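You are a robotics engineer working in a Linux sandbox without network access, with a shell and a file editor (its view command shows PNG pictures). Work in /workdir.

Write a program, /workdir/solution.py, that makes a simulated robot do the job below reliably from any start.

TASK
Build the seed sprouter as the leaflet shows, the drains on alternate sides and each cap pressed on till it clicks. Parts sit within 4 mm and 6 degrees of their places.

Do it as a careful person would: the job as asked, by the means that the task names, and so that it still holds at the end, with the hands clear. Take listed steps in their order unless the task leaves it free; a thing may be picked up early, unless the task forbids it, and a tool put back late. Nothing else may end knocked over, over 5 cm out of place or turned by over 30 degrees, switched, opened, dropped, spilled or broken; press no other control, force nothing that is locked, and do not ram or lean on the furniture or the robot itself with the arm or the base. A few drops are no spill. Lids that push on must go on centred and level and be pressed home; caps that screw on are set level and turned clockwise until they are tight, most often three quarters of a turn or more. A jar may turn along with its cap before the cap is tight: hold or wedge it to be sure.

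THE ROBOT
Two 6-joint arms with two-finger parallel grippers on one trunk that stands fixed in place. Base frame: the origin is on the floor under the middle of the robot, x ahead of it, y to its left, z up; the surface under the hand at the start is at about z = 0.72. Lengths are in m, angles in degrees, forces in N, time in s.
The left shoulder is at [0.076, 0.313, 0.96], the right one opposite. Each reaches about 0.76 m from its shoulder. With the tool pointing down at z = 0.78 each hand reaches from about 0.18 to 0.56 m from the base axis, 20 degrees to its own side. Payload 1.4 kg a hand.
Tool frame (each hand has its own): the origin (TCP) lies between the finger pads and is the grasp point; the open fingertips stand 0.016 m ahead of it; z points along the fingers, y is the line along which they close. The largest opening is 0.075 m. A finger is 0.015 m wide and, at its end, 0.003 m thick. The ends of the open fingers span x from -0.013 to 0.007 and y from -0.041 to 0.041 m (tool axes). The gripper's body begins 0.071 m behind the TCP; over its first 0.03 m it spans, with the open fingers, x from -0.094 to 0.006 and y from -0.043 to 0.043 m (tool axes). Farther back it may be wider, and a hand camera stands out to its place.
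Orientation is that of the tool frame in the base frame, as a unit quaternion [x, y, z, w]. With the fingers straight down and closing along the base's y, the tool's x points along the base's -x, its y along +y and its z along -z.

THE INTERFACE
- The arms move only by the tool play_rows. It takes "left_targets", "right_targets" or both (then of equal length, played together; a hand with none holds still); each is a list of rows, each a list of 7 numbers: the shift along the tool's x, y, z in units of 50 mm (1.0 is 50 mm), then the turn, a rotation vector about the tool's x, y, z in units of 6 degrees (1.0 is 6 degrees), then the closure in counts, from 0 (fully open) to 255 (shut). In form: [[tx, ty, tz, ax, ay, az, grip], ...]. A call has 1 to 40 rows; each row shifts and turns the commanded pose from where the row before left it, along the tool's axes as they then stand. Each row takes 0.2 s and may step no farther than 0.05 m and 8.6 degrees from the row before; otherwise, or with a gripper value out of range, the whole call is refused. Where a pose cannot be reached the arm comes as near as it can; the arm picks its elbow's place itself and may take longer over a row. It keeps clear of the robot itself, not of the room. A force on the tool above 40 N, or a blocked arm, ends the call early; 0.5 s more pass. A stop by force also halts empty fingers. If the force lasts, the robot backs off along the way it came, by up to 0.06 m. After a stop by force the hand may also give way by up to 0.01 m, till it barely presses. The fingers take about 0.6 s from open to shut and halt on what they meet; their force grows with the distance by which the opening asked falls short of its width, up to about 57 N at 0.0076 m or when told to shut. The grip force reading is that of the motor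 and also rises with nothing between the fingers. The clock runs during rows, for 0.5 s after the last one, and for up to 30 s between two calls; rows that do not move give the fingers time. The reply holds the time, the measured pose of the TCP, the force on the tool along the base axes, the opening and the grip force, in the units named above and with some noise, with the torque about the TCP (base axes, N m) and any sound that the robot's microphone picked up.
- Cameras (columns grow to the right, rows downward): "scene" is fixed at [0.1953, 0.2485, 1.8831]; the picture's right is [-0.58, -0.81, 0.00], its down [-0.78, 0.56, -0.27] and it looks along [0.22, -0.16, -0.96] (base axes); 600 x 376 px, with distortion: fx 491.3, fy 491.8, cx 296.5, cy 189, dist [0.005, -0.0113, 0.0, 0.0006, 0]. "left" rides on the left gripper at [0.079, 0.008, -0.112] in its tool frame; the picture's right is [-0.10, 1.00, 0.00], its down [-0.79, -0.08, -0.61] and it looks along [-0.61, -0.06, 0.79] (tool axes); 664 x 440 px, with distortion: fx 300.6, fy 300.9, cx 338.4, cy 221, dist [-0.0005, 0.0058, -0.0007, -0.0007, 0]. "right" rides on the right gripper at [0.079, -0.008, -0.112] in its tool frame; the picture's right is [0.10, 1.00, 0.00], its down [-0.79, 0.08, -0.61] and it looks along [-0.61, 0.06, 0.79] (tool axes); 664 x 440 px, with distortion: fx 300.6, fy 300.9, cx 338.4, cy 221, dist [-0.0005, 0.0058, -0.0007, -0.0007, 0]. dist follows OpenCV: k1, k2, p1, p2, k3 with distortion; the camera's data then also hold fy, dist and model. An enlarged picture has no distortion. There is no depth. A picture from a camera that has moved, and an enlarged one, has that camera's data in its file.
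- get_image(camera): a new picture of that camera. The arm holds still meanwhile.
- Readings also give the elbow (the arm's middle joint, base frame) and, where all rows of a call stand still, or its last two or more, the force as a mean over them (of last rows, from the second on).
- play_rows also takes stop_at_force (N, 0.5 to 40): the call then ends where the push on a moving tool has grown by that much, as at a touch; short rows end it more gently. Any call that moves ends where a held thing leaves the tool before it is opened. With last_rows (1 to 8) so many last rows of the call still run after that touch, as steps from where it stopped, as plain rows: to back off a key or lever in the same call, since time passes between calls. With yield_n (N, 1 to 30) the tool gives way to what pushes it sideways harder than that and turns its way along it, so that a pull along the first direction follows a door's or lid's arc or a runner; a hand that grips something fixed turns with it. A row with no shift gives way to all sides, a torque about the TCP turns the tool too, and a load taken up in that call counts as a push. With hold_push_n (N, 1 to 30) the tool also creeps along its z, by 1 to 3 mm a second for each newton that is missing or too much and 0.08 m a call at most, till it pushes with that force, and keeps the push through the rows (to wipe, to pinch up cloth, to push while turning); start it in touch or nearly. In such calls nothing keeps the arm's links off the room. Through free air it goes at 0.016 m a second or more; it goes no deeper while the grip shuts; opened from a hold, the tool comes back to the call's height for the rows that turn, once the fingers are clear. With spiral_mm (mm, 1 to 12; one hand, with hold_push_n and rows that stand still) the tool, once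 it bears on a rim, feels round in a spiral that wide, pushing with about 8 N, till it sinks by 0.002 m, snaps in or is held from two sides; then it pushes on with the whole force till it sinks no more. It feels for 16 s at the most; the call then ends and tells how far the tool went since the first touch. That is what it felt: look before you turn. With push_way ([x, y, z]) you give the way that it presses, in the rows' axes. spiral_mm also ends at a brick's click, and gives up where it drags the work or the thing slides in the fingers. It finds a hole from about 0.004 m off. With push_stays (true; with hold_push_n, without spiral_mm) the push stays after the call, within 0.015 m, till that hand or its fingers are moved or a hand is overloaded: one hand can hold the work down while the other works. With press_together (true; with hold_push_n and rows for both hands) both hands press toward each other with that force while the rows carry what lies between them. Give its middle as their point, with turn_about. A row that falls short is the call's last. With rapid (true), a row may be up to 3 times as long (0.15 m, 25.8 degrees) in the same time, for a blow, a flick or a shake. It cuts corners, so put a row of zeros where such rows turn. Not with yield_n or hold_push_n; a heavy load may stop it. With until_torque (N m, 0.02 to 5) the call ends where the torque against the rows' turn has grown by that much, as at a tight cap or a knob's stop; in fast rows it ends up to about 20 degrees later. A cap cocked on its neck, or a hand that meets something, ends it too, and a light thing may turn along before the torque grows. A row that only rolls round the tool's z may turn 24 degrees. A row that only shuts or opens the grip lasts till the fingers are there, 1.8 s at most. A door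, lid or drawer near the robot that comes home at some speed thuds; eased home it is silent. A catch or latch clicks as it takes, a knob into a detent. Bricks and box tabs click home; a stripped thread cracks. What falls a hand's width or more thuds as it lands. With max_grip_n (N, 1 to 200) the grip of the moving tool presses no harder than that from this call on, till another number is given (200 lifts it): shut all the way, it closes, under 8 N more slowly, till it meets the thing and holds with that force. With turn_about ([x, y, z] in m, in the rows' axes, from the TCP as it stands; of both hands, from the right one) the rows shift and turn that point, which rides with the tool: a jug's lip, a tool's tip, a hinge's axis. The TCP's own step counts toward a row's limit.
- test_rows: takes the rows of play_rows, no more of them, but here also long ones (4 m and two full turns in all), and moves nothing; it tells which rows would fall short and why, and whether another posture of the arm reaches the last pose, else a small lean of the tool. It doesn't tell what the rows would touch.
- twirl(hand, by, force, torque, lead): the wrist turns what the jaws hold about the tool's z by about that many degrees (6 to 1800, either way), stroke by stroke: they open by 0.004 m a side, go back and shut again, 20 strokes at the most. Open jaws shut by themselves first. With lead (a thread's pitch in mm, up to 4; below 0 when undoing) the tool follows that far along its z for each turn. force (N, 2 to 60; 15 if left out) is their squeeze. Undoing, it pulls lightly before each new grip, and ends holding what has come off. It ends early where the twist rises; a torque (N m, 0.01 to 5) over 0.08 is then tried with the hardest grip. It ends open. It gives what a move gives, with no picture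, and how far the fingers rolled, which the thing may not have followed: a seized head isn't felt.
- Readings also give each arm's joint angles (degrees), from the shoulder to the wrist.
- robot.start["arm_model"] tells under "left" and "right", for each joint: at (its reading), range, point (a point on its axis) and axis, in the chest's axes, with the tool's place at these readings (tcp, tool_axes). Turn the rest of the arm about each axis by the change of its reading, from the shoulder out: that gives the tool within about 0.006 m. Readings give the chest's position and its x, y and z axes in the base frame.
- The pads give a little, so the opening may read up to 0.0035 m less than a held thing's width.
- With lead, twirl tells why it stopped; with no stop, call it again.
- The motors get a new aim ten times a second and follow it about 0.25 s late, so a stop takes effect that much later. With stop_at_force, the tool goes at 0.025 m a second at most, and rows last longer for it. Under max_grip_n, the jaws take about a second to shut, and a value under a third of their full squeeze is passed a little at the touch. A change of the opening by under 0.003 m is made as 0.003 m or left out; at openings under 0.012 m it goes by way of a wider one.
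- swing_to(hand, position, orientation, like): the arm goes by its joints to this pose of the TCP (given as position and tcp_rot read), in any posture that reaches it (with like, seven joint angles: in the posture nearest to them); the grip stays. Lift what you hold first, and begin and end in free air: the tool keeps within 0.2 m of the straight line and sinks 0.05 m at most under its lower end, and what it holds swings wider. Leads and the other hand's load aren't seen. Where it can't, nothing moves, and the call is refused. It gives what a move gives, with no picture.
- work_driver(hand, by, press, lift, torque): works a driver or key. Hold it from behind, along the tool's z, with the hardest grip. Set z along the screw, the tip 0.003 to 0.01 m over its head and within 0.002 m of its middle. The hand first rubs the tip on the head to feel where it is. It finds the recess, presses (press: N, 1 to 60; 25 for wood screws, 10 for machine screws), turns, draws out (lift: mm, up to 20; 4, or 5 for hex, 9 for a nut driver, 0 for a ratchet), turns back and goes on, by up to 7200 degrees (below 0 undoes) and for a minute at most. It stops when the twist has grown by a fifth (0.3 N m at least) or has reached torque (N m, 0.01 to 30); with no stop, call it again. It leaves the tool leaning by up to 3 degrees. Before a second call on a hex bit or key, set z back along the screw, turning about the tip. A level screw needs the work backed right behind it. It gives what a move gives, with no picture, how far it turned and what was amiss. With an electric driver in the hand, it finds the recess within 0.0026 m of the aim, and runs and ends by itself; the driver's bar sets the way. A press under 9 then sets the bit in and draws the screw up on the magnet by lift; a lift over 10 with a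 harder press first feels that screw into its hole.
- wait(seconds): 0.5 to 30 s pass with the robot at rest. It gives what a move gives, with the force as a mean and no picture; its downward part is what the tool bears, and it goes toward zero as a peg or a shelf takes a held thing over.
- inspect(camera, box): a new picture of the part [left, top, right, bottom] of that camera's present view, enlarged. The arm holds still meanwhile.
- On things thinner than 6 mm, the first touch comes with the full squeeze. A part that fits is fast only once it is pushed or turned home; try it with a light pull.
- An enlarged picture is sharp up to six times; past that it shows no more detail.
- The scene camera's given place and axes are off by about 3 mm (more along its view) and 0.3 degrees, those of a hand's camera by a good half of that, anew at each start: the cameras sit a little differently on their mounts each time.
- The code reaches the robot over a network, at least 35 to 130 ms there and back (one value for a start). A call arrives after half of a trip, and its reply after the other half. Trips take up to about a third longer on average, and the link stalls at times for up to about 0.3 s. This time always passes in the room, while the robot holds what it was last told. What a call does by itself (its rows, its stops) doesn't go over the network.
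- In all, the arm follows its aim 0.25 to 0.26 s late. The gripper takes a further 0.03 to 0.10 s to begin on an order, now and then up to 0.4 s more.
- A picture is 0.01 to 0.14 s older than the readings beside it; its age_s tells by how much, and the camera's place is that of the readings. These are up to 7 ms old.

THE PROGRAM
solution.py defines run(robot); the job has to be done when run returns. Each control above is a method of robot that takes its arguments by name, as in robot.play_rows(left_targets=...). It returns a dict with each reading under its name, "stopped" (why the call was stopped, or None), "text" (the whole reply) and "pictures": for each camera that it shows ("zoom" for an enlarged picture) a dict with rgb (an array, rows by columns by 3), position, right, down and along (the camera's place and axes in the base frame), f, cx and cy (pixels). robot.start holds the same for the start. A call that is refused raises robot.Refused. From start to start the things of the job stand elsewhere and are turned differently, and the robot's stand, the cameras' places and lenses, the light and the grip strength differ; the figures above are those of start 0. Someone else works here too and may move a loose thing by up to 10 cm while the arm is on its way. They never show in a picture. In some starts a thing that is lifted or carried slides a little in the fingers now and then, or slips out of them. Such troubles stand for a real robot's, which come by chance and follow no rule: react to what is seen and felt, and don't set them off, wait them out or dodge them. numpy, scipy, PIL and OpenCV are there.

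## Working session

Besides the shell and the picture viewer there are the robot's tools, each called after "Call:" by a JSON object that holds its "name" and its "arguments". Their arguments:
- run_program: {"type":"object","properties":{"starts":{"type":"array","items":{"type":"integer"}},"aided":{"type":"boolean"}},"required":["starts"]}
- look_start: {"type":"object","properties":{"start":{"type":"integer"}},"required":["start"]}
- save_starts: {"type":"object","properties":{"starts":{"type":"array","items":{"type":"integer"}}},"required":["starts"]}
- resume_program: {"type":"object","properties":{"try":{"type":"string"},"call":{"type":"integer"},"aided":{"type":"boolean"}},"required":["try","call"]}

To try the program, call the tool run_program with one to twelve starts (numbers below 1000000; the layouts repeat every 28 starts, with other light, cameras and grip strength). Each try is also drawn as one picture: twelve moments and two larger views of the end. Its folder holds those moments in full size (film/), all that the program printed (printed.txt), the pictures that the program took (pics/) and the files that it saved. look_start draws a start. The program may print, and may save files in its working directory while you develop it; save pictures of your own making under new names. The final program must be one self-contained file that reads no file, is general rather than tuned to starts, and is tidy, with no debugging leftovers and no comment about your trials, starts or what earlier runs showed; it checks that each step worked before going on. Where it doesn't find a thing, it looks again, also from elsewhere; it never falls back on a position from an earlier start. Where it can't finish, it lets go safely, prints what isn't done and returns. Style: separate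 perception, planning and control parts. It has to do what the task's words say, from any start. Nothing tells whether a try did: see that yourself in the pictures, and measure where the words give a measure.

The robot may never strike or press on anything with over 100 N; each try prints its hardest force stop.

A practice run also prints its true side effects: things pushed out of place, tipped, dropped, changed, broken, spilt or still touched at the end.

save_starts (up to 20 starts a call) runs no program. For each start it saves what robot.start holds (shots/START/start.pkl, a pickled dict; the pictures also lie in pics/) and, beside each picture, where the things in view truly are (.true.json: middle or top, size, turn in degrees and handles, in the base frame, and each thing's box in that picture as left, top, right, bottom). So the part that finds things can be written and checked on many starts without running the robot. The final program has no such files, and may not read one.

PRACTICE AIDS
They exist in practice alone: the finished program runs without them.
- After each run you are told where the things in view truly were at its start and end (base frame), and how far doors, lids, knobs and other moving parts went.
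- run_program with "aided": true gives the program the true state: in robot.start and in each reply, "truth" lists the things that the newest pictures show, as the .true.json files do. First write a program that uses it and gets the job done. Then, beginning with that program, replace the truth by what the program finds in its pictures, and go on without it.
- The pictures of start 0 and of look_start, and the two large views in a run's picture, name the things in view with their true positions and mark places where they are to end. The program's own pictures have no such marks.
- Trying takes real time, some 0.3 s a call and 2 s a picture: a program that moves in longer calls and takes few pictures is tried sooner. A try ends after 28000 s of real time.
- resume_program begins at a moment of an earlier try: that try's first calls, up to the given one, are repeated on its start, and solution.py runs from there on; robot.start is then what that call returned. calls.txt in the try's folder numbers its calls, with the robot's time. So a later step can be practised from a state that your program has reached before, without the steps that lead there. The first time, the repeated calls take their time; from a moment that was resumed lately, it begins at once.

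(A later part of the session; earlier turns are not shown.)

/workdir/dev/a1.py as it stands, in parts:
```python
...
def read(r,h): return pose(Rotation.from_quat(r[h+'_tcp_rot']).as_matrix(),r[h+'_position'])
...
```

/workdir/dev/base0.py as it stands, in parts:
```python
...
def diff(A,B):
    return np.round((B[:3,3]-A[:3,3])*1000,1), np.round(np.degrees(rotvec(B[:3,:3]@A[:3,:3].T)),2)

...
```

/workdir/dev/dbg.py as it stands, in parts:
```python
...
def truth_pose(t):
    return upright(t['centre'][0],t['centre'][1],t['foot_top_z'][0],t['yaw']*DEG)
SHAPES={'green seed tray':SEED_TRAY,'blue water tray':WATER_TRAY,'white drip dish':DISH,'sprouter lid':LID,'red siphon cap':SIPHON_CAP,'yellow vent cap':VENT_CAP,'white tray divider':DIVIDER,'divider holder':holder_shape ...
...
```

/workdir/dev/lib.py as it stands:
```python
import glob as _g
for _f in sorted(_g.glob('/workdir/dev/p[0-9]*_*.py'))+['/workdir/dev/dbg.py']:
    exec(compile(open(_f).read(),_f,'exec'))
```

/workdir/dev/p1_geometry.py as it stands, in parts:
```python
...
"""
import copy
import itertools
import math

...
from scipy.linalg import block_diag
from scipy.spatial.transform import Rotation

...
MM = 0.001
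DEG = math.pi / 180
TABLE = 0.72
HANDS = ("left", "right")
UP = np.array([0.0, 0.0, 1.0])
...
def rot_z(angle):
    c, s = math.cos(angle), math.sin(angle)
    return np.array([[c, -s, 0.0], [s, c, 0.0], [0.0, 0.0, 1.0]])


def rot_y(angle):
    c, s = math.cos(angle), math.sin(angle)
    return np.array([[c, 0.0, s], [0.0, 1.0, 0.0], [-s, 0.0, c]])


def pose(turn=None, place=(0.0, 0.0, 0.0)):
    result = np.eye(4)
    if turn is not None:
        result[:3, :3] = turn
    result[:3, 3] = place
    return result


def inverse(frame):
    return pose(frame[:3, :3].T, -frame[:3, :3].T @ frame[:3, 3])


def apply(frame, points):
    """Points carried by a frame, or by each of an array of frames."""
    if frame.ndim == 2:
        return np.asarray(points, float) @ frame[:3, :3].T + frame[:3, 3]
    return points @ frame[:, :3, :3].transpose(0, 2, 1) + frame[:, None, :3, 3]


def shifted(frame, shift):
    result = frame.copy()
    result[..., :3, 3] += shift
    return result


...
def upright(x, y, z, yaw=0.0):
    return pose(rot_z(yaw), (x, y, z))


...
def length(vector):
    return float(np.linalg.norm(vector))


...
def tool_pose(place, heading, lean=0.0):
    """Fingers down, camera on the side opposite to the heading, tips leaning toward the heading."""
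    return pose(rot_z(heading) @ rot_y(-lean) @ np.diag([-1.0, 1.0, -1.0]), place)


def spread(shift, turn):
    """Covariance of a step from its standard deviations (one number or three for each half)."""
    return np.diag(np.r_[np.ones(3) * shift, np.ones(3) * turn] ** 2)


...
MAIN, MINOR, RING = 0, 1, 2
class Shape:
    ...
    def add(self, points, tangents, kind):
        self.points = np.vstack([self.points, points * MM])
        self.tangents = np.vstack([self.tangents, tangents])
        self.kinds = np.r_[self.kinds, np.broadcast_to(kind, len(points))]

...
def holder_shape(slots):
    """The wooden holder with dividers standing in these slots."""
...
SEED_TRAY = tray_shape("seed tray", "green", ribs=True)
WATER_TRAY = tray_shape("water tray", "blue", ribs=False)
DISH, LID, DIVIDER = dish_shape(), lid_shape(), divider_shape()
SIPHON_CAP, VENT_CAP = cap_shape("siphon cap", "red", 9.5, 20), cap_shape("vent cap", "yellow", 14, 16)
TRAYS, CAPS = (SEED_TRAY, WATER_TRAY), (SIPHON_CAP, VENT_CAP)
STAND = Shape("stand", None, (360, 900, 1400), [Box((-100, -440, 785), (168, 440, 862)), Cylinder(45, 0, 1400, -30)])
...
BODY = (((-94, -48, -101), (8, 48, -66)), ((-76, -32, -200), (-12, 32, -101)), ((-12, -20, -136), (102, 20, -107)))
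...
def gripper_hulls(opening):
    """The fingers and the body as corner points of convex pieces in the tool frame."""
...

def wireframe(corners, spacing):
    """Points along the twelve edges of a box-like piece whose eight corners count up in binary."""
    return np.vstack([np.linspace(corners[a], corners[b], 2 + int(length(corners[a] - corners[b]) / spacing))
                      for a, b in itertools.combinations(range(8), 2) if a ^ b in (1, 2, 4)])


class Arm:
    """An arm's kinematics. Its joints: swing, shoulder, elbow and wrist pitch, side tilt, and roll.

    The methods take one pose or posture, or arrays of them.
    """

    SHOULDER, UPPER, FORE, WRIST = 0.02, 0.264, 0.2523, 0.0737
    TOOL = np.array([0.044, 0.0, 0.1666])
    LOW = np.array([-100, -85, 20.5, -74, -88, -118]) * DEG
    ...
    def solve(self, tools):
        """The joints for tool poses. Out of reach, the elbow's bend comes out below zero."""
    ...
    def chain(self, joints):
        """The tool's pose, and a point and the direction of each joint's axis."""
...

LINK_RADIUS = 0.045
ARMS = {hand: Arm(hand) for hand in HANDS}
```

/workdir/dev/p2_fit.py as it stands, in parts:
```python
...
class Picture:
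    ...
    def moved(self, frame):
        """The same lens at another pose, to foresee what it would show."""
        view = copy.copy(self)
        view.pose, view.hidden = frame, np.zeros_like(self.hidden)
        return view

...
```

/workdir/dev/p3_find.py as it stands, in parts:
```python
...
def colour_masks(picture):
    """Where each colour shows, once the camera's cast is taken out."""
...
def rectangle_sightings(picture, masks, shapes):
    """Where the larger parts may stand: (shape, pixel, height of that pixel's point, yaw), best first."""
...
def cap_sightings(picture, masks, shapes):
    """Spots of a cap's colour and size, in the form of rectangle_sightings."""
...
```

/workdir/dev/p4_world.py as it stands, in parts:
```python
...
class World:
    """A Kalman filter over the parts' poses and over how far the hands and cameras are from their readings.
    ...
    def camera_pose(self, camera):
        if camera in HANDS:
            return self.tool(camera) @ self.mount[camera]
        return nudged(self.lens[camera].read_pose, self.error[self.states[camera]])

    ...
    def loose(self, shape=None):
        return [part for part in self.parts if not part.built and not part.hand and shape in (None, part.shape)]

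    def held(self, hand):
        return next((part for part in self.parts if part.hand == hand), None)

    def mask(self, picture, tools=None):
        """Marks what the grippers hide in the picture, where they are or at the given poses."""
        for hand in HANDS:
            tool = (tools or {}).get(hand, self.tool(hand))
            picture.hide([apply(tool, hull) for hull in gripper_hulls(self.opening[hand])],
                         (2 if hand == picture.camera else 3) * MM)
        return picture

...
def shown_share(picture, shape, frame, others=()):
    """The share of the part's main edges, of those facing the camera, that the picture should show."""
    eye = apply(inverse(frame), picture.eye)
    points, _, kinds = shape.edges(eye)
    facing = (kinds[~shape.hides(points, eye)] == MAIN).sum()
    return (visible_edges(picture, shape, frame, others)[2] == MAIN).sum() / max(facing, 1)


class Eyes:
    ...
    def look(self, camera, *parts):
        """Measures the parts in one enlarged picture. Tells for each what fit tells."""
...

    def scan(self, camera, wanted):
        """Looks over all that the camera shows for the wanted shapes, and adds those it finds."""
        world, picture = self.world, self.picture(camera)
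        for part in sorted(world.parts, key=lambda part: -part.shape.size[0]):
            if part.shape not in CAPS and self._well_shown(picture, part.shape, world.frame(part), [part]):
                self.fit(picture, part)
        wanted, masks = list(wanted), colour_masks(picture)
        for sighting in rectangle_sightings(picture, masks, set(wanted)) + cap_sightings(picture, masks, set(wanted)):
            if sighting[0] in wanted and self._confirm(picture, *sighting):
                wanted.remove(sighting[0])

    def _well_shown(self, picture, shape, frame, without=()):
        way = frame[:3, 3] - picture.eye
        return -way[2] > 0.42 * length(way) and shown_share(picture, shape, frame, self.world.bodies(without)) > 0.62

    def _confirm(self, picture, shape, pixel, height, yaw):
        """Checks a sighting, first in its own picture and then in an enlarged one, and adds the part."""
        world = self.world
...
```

```bash
cd /workdir/dev; python3 - <<'E'
s=open('p1_geometry.py').read()
a=s.index('def wireframe'); b=s.index('class Arm:')
s=s[:a]+'''def skin(corners, spacing, faces):
    """Points on the edges, or on the faces too, of one of the gripper's pieces."""
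    block = corners.reshape(2, 2, 2, 3)
    counts = [2 + int(np.linalg.norm(np.diff(block, axis=axis), axis=-1).max() / spacing) for axis in range(3)]
    shares = np.array(list(itertools.product(*(np.linspace(0, 1, count) for count in counts))))
    shares = shares[(shares % 1 == 0).sum(1) >= (1 if faces else 2)]
    return np.einsum("na,nb,nc,abcd->nd", *(np.c_[1 - share, share] for share in shares.T), block)


@functools.lru_cache(maxsize=None)
def gripper_cloud(opening):
    """Points that cover the gripper in the tool frame, and the room that each needs round it."""
    hulls = gripper_hulls(opening)
    pieces = [(skin(hull, 3.5 * MM if hull[:, 2].min() > -35 * MM else 10 * MM, False), 0.0) for hull in hulls[:-len(BODY)]]
    pieces += [(skin(hull, 18 * MM, True), 4 * MM) for hull in hulls[-len(BODY):]]
    return np.vstack([points for points, _ in pieces]), np.concatenate([np.full(len(points), room) for points, room in pieces])


'''+s[b:]
s=s.replace('import copy\n','import copy\nimport functools\n').replace('from scipy.spatial.transform','from scipy.spatial import ConvexHull, cKDTree\nfrom scipy.spatial.transform')
s=s.replace('''LINK_RADIUS = 0.045
''','''def other_hand(hand):
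    return HANDS[1 - HANDS.index(hand)]


LINK_RADIUS = 0.045
''')
open('p1_geometry.py','w').write(s)

s=open('p4_world.py').read()
a=s.index('    def scan(self'); b=s.index('    def _well_shown')
s=s[:a]+'''    def scan(self, camera, wanted):
        """Looks over all that the camera shows for the wanted shapes, and adds those it finds."""
        world, picture = self.world, self.picture(camera)
        known, wanted, masks = list(world.parts), list(wanted), colour_masks(picture)
        self._confirm_all(picture, rectangle_sightings(picture, masks, set(wanted)), wanted)
        known = [part for part in known if part.shape not in CAPS and self._well_shown(picture, part.shape, world.frame(part), [part])]
        for part in sorted(known, key=lambda part: length(world.frame(part)[:3, 3] - picture.eye))[:2]:
            self.look(camera, part)
        picture.pose = world.camera_pose(camera)
        self._confirm_all(picture, cap_sightings(picture, masks, set(wanted)), wanted)

    def _confirm_all(self, picture, sightings, wanted):
        for sighting in sightings:
            if sighting[0] in wanted and self._confirm(picture, *sighting):
                wanted.remove(sighting[0])

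'''+s[b:]
open('p4_world.py','w').write(s)
E
cat > p5_plan.py <<'E'
# ======================================================================================
# Planning
# ======================================================================================

PAD_MIDDLE = 8 * MM
PICK_HEIGHTS = np.array([0, 30, 70]) * MM
FAR = 80 * MM


def pinch(point, heading, lean):
    """The tool pose that has the middle of the pads at this point (mm and degrees)."""
    return tool_pose(np.array(point) * MM, heading * DEG, lean * DEG) @ pose(None, (0, 0, -PAD_MIDDLE))


class Grasps:
    """The ways to hold a shape. Tools holds poses in the part's frame, by grasp and by turn of symmetry."""

    def __init__(self, shape, width, ways):
        self.width = width * MM
        self.approach, self.release = self.width + 15 * MM, max(self.width + 8 * MM, 14 * MM)
        self.turns = np.array([pose(rot_z(turn)) for turn in np.arange(0, 359 * DEG, shape.period or 15 * DEG)])
        self.tools = self.turns[None] @ np.array([tool for tool, _ in ways])[:, None]
        self.costs = np.array([cost for _, cost in ways])


@functools.lru_cache(maxsize=None)
def grasps_of(shape):
    leans = (0, 10, 20, 30, 38, 45, 50, 54, 57)
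    if shape in TRAYS:
        return Grasps(shape, 2.5, [(pose(rot_z(side * DEG)) @ pinch((offset, 63.75, 29), heading, lean),
                                    (lean / 40) ** 2 + (offset / 45) ** 2)
                                   for side in (0, 90, 180, 270) for heading in (0, 180)
                                   for offset in (-44, -24, 0, 24, 44) for lean in (0, 10, 20, 30, 38, 45)])
    if shape is DIVIDER:
        return Grasps(shape, 3, [(pinch((0, offset, 17), 90, lean), (lean / 35) ** 2 + (offset / 25) ** 2)
                                 for offset in (-22, -11, 0, 11, 22) for lean in leans])
    if shape is LID:
        return Grasps(shape, 32, [(pinch((0, 0, 24), heading, lean), (lean / 45) ** 2)
                                  for heading in range(0, 90, 10) for lean in leans + (60,)])
    height = 15 if shape is SIPHON_CAP else 13
    return Grasps(shape, shape.size[0] / MM, [(pinch((0, 0, height), 0, lean), (lean / 30) ** 2) for lean in leans])


class Seat:
    """Where a part is to go: a pose on a base part, or on the table when there is no base.

    The two meet once the part is within the mouth's height of its seat. At the entry's height it is free.
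    """

    def __init__(self, base, offset, mouth, entry):
        self.base, self.offset, self.mouth, self.entry = base, offset, mouth, entry
        self.heights = np.array([0.0, mouth + 3 * MM, entry, max(entry, 45 * MM)])

    @property
    def frame(self):
        return self.base.frame @ self.offset if self.base else self.offset

    def turned(self, turn):
        return Seat(self.base, self.offset @ turn, self.mouth, self.entry)


def table_seat(frame):
    return Seat(None, frame, 0.0, PICK_HEIGHTS[-1])


class Carry:
    """One hand takes a part with a grasp (the tool in the part's frame) and brings it to a seat."""

    def __init__(self, cost, hand, grasp, seat):
        self.cost, self.hand, self.grasp, self.seat = cost, hand, grasp, seat


def gaps(points, bodies):
    """Each point's distance from the table and from the nearest body, up to FAR."""
    flat = points.reshape(-1, 3)
    result, low, high = np.minimum(flat[:, 2] - TABLE, FAR), flat.min(0), flat.max(0)
    for shape, frame in bodies:
        corners = apply(frame, shape.corners)
        if np.all(corners.max(0) > low - FAR) and np.all(corners.min(0) < high + FAR):
            local = apply(inverse(frame), flat)
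            near = (np.abs(local - shape.middle) < shape.size / 2 + FAR).all(1)
            if near.any():
                result[near] = np.minimum(result[near], shape.distance(local[near]))
    return result.reshape(points.shape[:-1])


class Planner:
    """Chooses grasps, lookouts and routes. It keeps the arms over the ground that the parts stood on."""

    def __init__(self, world):
        self.world = world
        self.ground = np.array([(x, y) for x in (-0.2, 0.3) for y in (-0.45, 0.45)])
        self.fence = None

    def mark_ground(self):
        """Adds the parts' present places to the ground that is known to be free of tall things."""
        self.ground = np.vstack([self.ground] + [apply(part.frame, part.shape.corners)[:, :2] for part in self.world.loose()])
        self.fence = ConvexHull(self.ground).equations

    def overhang(self, points):
        """How far beyond the known ground the points are."""
        if self.fence is None:
            return np.zeros(points.shape[:-1])
        return (points[..., :2] @ self.fence[:, :2].T + self.fence[:, 2]).max(-1)

    def _error(self, hand):
        return inverse(self.world.read[hand]) @ self.world.tool(hand)

    def joints(self, hand, tools):
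        return ARMS[hand].solve(tools @ inverse(self._error(hand)))

    def cloud(self, hand, joints, opening, load=None, stride=1):
        """For each posture the points that cover arm, gripper and load, and the room each needs."""
        points, room = (values[::stride] for values in gripper_cloud(round(opening, 3)))
        if load:
            outline = apply(load.frame, load.shape.points[load.shape.kinds != RING][::3])
            points, room = np.vstack([points, outline]), np.r_[room, np.zeros(len(outline))]
        balls = ARMS[hand].balls(joints)
        points = apply(ARMS[hand].chain(joints)[0] @ self._error(hand), points)
        return np.concatenate([points, balls], 1), np.r_[room, np.full(balls.shape[1], LINK_RADIUS)]

    def arm_gaps(self, hand, joints):
        """A function that gives the distance of points from this arm in any of these postures."""
        points, room = self.cloud(hand, joints, self.world.opening[hand], self.world.held(hand), stride=3)
        trees = [(cKDTree(points[:, chosen].reshape(-1, 3)), radius)
                 for chosen, radius in ((room < LINK_RADIUS, 8 * MM), (room >= LINK_RADIUS, LINK_RADIUS))]
        return lambda places: np.min([tree.query(places, distance_upper_bound=0.16)[0] - radius for tree, radius in trees], 0)

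    def strain(self, hand, tools, heights=(0.0,)):
        """The cost of the postures for each tool pose raised by these heights; infinite out of reach."""
        joints = self.joints(hand, np.stack([shifted(tools, height * UP) for height in heights]))
        slack = ARMS[hand].slack(joints).min(0) / DEG
        cost = 2 * np.maximum(1 - slack / 22, 0) ** 2 + (joints[0, ..., 5] / 2.2) ** 2 + (joints[0, ..., 4] / 1.2) ** 2
        return np.where(slack > 2.5, cost, np.inf)

    def risk(self, hand, tool, heights, opening, bodies):
        """The cost of how near the hand comes to things on its way straight down to this pose."""
        points, room = self.cloud(hand, self.joints(hand, np.stack([shifted(tool, height * UP) for height in heights])), opening)
        gap = (gaps(points, bodies + [(STAND, pose())]) - room).min()
        beyond = max((self.overhang(points) + room).max() - 10 * MM, 0)
        return np.inf if gap < 1.5 * MM or beyond > 70 * MM else 4 * math.exp(-gap / (3 * MM)) + (beyond / (30 * MM)) ** 2

    def _safest(self, hand, tools, strains, heights, opening, bodies, bound):
        """Of these tool poses the one of least strain and risk, as cost and index."""
        best = (np.inf, None)
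        for index in np.argsort(strains):
            if strains[index] >= min(bound, best[0]):
                break
            best = min(best, (strains[index] + self.risk(hand, tools[index], heights, opening, bodies), index), key=lambda pair: pair[0])
        return best

    def carry(self, shape, start, seat, bodies, bound=np.inf):
        """The best single carry from start to the seat, or None. Bodies are the other parts."""
        grasps, best = grasps_of(shape), None
        picks, places = start @ grasps.tools, seat.frame @ grasps.tools
        for hand in HANDS:
            taking, leaving = self.strain(hand, picks, PICK_HEIGHTS), self.strain(hand, places, seat.heights)
            least = grasps.costs + taking.min(1) + leaving.min(1)
            for way in np.argsort(least):
                if least[way] >= bound:
                    break
                cost, pick = self._safest(hand, picks[way], taking[way], PICK_HEIGHTS, grasps.approach,
                                          bodies + [(shape, start)], bound - least[way] + taking[way].min())
                cost += grasps.costs[way]
                more, place = self._safest(hand, places[way], leaving[way], seat.heights, grasps.release,
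                                           bodies + [(shape, seat.frame)], bound - cost)
                if cost + more < bound:
                    bound = cost + more
                    best = Carry(bound, hand, grasps.tools[way, pick], seat.turned(grasps.turns[place] @ grasps.turns[pick].T))
        return best

    def free_spots(self, shape, near, bodies):
        """A few places on the table, well within reach, with room for the part whichever way it is turned."""
        grid = np.array([(x, y, TABLE + 15 * MM) for x in np.arange(0.28, 0.64, 0.02) for y in np.arange(-0.4, 0.56, 0.02)])
        radius = length(shape.size[:2]) / 2
        room = np.min([other.distance(apply(inverse(frame), grid)) - (45 * MM if other in (DISH, *CAPS) else 30 * MM)
                       for other, frame in bodies], 0)
        grid = grid[(room > radius - 15 * MM * (shape not in CAPS)) & (self.overhang(grid) < -radius)]
        reach = np.min([np.linalg.norm(grid[:, :2] - arm.base[:2], axis=1) for arm in ARMS.values()], 0)
        spots = []
        for spot in grid[np.argsort(np.abs(reach - 0.38) + 0.2 * np.linalg.norm(grid - near, axis=1))]:
            if len(spots) < 4 and all(length(spot - other) > 0.09 for other in spots):
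                spots.append(spot)
        return spots

    def relay(self, shape, start, seat, bodies, bound=np.inf):
        """The first carry of the best way that sets the part down on the table once, or None."""
        best, detour = None, 2.5
        for spot in self.free_spots(shape, start[:3, 3], bodies):
            for yaw in np.arange(0, shape.period or 1, (45 * DEG if shape.period else 1)):
                rest = upright(spot[0], spot[1], TABLE, yaw)
                second = self.carry(shape, rest, seat, bodies, bound - detour)
                first = second and self.carry(shape, start, table_seat(rest), bodies, bound - detour - second.cost)
                if first:
                    first.cost = bound = first.cost + second.cost + detour
                    best = first
        return best

    def lookout(self, hand, part, seat):
        """A pose from which this hand's camera watches the other hand bring the part to its seat, or None."""
        world, worker = self.world, part.hand
        frames = np.stack([shifted(seat.frame, height * UP) for height in seat.heights])
        tools = frames @ inverse(part.frame)
        apart = self.arm_gaps(worker, np.vstack([self.joints(worker, tools), world.joints(worker)]))
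        target = frames[1, :3, 3] + part.shape.middle / 2
        bearing = math.atan2(*(target - ARMS[hand].base)[1::-1])
        along = (tools[1] @ world.mount[worker])[:3, 3] - target
        along = math.atan2(along[1], along[0])
        poses, costs = [], []
        for side, slope, distance, turn, above in itertools.product(range(-75, 76, 15), (32, 42, 52, 62), (0.23, 0.28, 0.33, 0.39),
                                                                    (-26, 0, 26), (10, 22)):
            heading = bearing + side * DEG
            tool = tool_pose(target, heading + turn * DEG, (52 - slope + above) * DEG)
            sight = rot_z(heading) @ rot_y(slope * DEG)[:, 0]
            poses.append(shifted(tool, -distance * sight - tool[:3, :3] @ world.mount[hand][:3, 3]))
            costs.append(8 * (distance - 0.23) + ((slope - 46) / 22) ** 2 + math.cos(heading - along) ** 2 * (part.shape not in TRAYS))
        poses = np.array(poses)
        costs = np.array(costs) + self.strain(hand, poses)
        bodies, best, bound = world.bodies(without=[part]), None, np.inf
        for index in np.argsort(costs):
            if costs[index] >= bound:
                break
            points, room = self.cloud(hand, self.joints(hand, poses[index][None]), 0.0, stride=4)
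            if (apart(points) - room).min() < 35 * MM or (self.overhang(points) + room).max() > 30 * MM \
                    or (gaps(points, bodies + [(STAND, pose())]) - room).min() < 35 * MM:
                continue
            view = world.mask(world.lens[hand].moved(poses[index] @ world.mount[hand]), {hand: poses[index], worker: tools[1]})
            cost = costs[index] + 4 * (1 - shown_share(view, part.shape, frames[1], bodies))
            cost += 3 * (1 - shown_share(view, seat.base.shape, seat.base.frame))
            if cost < bound:
                best, bound = poses[index], cost
        return best

    def route(self, hand, reading):
        """Readings that lead the hand, with what it holds, through free air to this one; or None."""
        world, arm, other = self.world, ARMS[hand], other_hand(hand)
        load, start, goal = world.held(hand), world.joints(hand), arm.solve(reading)
        bodies = world.bodies(without=[load, world.held(other)]) + [(STAND, pose())]
        apart = self.arm_gaps(other, world.joints(other)[None])

        def leg(first, last):
            return np.linspace(first, last, 2 + int(np.abs(last - first).max() / (3 * DEG)))

        def measure(joints):
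            points, room = self.cloud(hand, joints, world.opening[hand], load, stride=4)
            gap = np.minimum(gaps(points, bodies), apart(points) - 5 * MM) - room
            return gap.min(), (self.overhang(points) + room).max()

        def lack(first, last):
            gap, beyond = measure(leg(first, last))
            return max(least - gap, 0.3 * (beyond - most), 0.0)

        def detours(joints):
            vias = [joints] + [np.clip(joints + np.array([0, back, fold, -back - fold, 0, 0]) * DEG, arm.LOW + 3 * DEG, arm.HIGH - 3 * DEG)
                               for back in (-7, -15, -26, -40, -58) for fold in (-15, 0, 15, 35)]
            return [(via, lack(joints, via)) for via in vias]

        ends = measure(np.stack([start, goal]))
        least, most = min(25 * MM, ends[0] - 2 * MM), max(ends[1], 0) + 12 * MM
        best, bound = None, 1.0 + (least - min(6 * MM, least)) / (5 * MM) * 3
        ways = [(length(a - start) + length(b - a) + length(goal - b) - length(goal - start), max(lack_a, lack_b), a, b)
                for (a, lack_a), (b, lack_b) in itertools.product(detours(start), detours(goal))] if lack(start, goal) else [(0, 0, start, goal)]
        bound += 2
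        for extra, lacking, a, b in sorted(ways, key=lambda way: way[0] + 600 * way[1]):
            if extra + 600 * lacking >= bound:
                break
            cost = extra + 600 * max(lacking, lack(a, b))
            if cost < bound:
                best, bound = np.vstack([leg(start, a), leg(a, b), leg(b, goal)]), cost
        return None if best is None else arm.chain(best)[0]
E
cat > layouts.py <<'E'
def true_world(s):
    st=pickle.load(open(f'/workdir/shots/{s}/start.pkl','rb')); w=World(st); th={}
    for f in glob.glob(f'/workdir/shots/{s}/pics/*.true.json'):
        for t in json.load(open(f))['things']: th[t['name'],tuple(t['centre'])]=t
    for t in th.values():
        if t['name'] in SHAPES and t['name']!='white tray divider': w.add(SHAPES[t['name']],truth_pose(t),spread(MM,DEG))
    if not w.loose(DISH): w.add(DISH,upright(.472,.1,TABLE,-90*DEG),spread(MM,DEG))
    return w
E
cat > t4.py <<'E'
from lib import *
exec(open('layouts.py').read())
def put(w,h,T): w.read[h]=T
REST={h:tool_pose((0.29,0.35*ARMS[h].side,0.99),0,10*DEG) for h in HANDS}
for s in map(int,sys.argv[1:]):
    t0=time.time()
    w=true_world(s); P=Planner(w); P.mark_ground(); top=w.loose(DISH)[0]; top.built=True
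    for h in HANDS: put(w,h,REST[h]); w.opening[h]=0.0
    out=[]
    steps=[(SEED_TRAY,0),DIVIDER,SIPHON_CAP,(SEED_TRAY,180),DIVIDER,SIPHON_CAP,(SEED_TRAY,180),DIVIDER,SIPHON_CAP,(WATER_TRAY,180),SIPHON_CAP,(LID,0),VENT_CAP]
    for st in steps:
        sh=st[0] if isinstance(st,tuple) else st
        if isinstance(st,tuple): seat=Seat(top,upright(0,0,top.shape.size[2]-0.006,st[1]*DEG),0.006,0.035)
        elif sh is DIVIDER: seat=Seat(top,upright(0,0,0.009),0.021,0.06)
        elif sh is SIPHON_CAP: seat=Seat(top,upright(0.034,0,0.009),0.012,0.06)
        else: seat=Seat(top,upright(0,0,0.030),0.010,0.04)
        best=None
        if sh is DIVIDER:
            hs=[p for p in w.parts if p.shape.colour=='wood']
            if not hs: out.append('-'); continue
            H=hs[0]
            for x in H.shape.slots:
                rest=holder_shape(tuple(v for v in H.shape.slots if v!=x)); F=H.frame@upright(x*MM,0,0.008)
                c=P.carry(sh,F,seat,w.bodies([H])+[(rest,H.frame)],best[0].cost if best else np.inf)
                if c: best=(c,(rest,F))
            if best: H.shape=best[1][0]; best=(best[0],w.add(sh,best[1][1],spread(MM,DEG)))
        else:
            if not w.loose(sh): out.append('-'); continue
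            for f in (P.carry,P.relay):
              for p in w.loose(sh):
                c=f(sh,p.frame,seat,w.bodies([p]),best[0].cost if best else 14)
                if c: best=(c,p)
        if not best: out.append('FAIL '+sh.name); continue
        c,p=best; tag=''
        if c.seat.base is None:
            tag='R'; p.frame=c.seat.frame; c2=P.carry(sh,p.frame,seat,w.bodies([p])); tag='R%.1f:'%c.cost; c=c2
        h=c.hand; o=other_hand(h); lean=math.acos(-c.grasp[2,2])/DEG
        w.opening[h]=grasps_of(sh).approach
        T=shifted(p.frame@c.grasp,0.07*UP); r1=P.route(h,T); put(w,h,T)
        p.hand=h; p.frame=inverse(c.grasp); w.opening[h]=grasps_of(sh).width
        L=P.lookout(o,p,c.seat)
        if L is not None: r2=P.route(o,L); put(w,o,L)
        T=shifted(c.seat.frame@c.grasp,c.seat.entry*UP); r3=P.route(h,T); put(w,h,shifted(c.seat.frame@c.grasp,c.seat.heights[-1]*UP))
        p.hand=None; p.frame=c.seat.frame; p.built=True
        r4=P.route(o,REST[o]); put(w,o,REST[o]); w.opening[h]=0; r5=P.route(h,REST[h]); put(w,h,REST[h])
        if isinstance(st,tuple): top=p
        out.append('%s%s%s%.1f/%d'%(tag,sh.name[:2],h[0].upper(),c.cost,round(lean))+(' NOLOOK' if L is None else '')+''.join(' NOROUTE%d'%i for i,r in enumerate((r1,r2,r3,r4,r5)) if r is None))
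    print(s,' '.join(out),'%.0fs'%(time.time()-t0),flush=True)
E
export OMP_NUM_THREADS=1 OPENBLAS_NUM_THREADS=1; (python3 t4.py 0 1 2 3 4 5 6 > ../tmp/o1 2>&1 & python3 t4.py 7 8 9 10 11 12 13 > ../tmp/o2 2>&1; wait); cat ../tmp/o1 ../tmp/o2
```

```text
/workdir/dev/p5_plan.py:166: RuntimeWarning: invalid value encountered in scalar subtract
  bodies + [(shape, seat.frame)], bound - cost)
0 seL1.3/0 diR1.5/20 siL1.7/10 seL1.2/10 diR1.5/20 siL1.7/0 seL2.3/30 diR2.0/20 siL2.2/20 R5.1:waL1.4/20 siL4.2/38 liR2.6/30 veL2.8/20 28s
1 seL1.0/0 diR1.5/20 siL2.1/0 seL1.2/10 diR1.8/20 siL2.6/10 seL1.1/10 diR3.0/20 siL2.8/30 R5.0:waL1.1/10 siL5.2/45 liR3.2/45 veL2.8/20 30s
2 seL1.0/0 diR1.2/10 siL1.9/10 seL1.5/10 diR1.4/20 siL1.7/10 seL1.7/30 diR2.4/20 siL2.2/20 waR2.4/38 siL3.5/30 liR2.2/20 veL5.0/38 23s
3 seL1.8/10 diL2.6/38 NOLOOK siL1.7/10 seL2.6/30 diL3.0/45 siL1.8/10 R7.0:seL1.5/10 diR3.4/45 siL2.8/30 R4.9:waL1.3/10 siL4.5/0 liR3.2/45 veL3.5/30 31s
4 seL1.1/10 diR1.2/10 siL2.2/20 seL1.2/10 diR1.3/10 siL2.3/20 seL2.3/38 diR3.7/10 siL3.8/38 waR2.9/0 siL4.3/38 liR2.6/30 veL4.3/30 31s
5 seL1.0/0 diR2.5/38 siL1.7/10 seL1.1/10 diR2.8/38 siL1.7/10 seL1.5/20 diR3.1/45 siL4.1/45 R4.9:waL1.3/10 siL5.2/50 FAIL lid veL3.6/30 29s
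6 seL1.0/0 diR1.2/10 siL2.2/20 seL1.3/10 diR1.5/20 siL4.9/0 seL1.5/10 diR4.1/20 siL4.6/45 R5.1:waR1.4/10 siL5.1/38 liR2.8/30 veL3.1/20 37s
7 seL1.2/0 - siL1.7/10 seL1.6/10 - siL2.2/20 seL2.2/20 - siL2.2/20 R4.9:waL1.3/10 siL3.7/38 liR3.6/54 veL5.2/50 18s
/workdir/dev/p5_plan.py:166: RuntimeWarning: invalid value encountered in scalar subtract
  bodies + [(shape, seat.frame)], bound - cost)
8 seL1.0/0 diR1.2/10 siL1.9/10 seL1.4/0 diR1.2/10 siL3.1/30 seL1.4/10 diR1.5/20 siL3.9/38 waR2.0/20 FAIL siphon cap liR2.6/30 veL3.1/20 22s
9 seL1.1/10 - siL2.2/20 seL4.7/30 - siL1.9/10 seL3.2/38 - siL4.1/45 waR3.5/10 siL4.8/38 liR2.5/20 veL5.0/38 25s
10 seL1.1/10 diR1.1/0 siR1.6/0 seL1.9/0 diR1.1/10 siR2.7/0 seL2.8/38 diR2.0/20 siL3.4/38 waR2.4/30 siL5.0/45 liR2.5/30 veL3.5/30 28s
11 seL1.3/0 diR1.5/20 siL2.2/20 seL1.4/0 diR1.5/20 siL2.2/20 seL3.4/0 diR2.0/20 siL3.6/38 waR1.6/20 siL4.4/38 liR2.6/30 veL2.9/20 26s
12 seL1.0/0 diR2.5/38 siL2.8/30 seL1.3/20 diR2.8/38 siL3.6/38 seL1.4/20 diR3.1/45 siL3.7/38 R4.9:waL1.3/10 siL4.9/50 liR3.2/45 veL2.9/20 27s
13 seL3.6/0 diR2.5/38 siL2.6/20 seL1.9/30 diR2.6/38 siL2.2/20 FAIL seed tray diR3.4/38 siL3.6/0 waR2.0/30 siL4.5/45 liR3.2/38 veL3.5/30 26s
```

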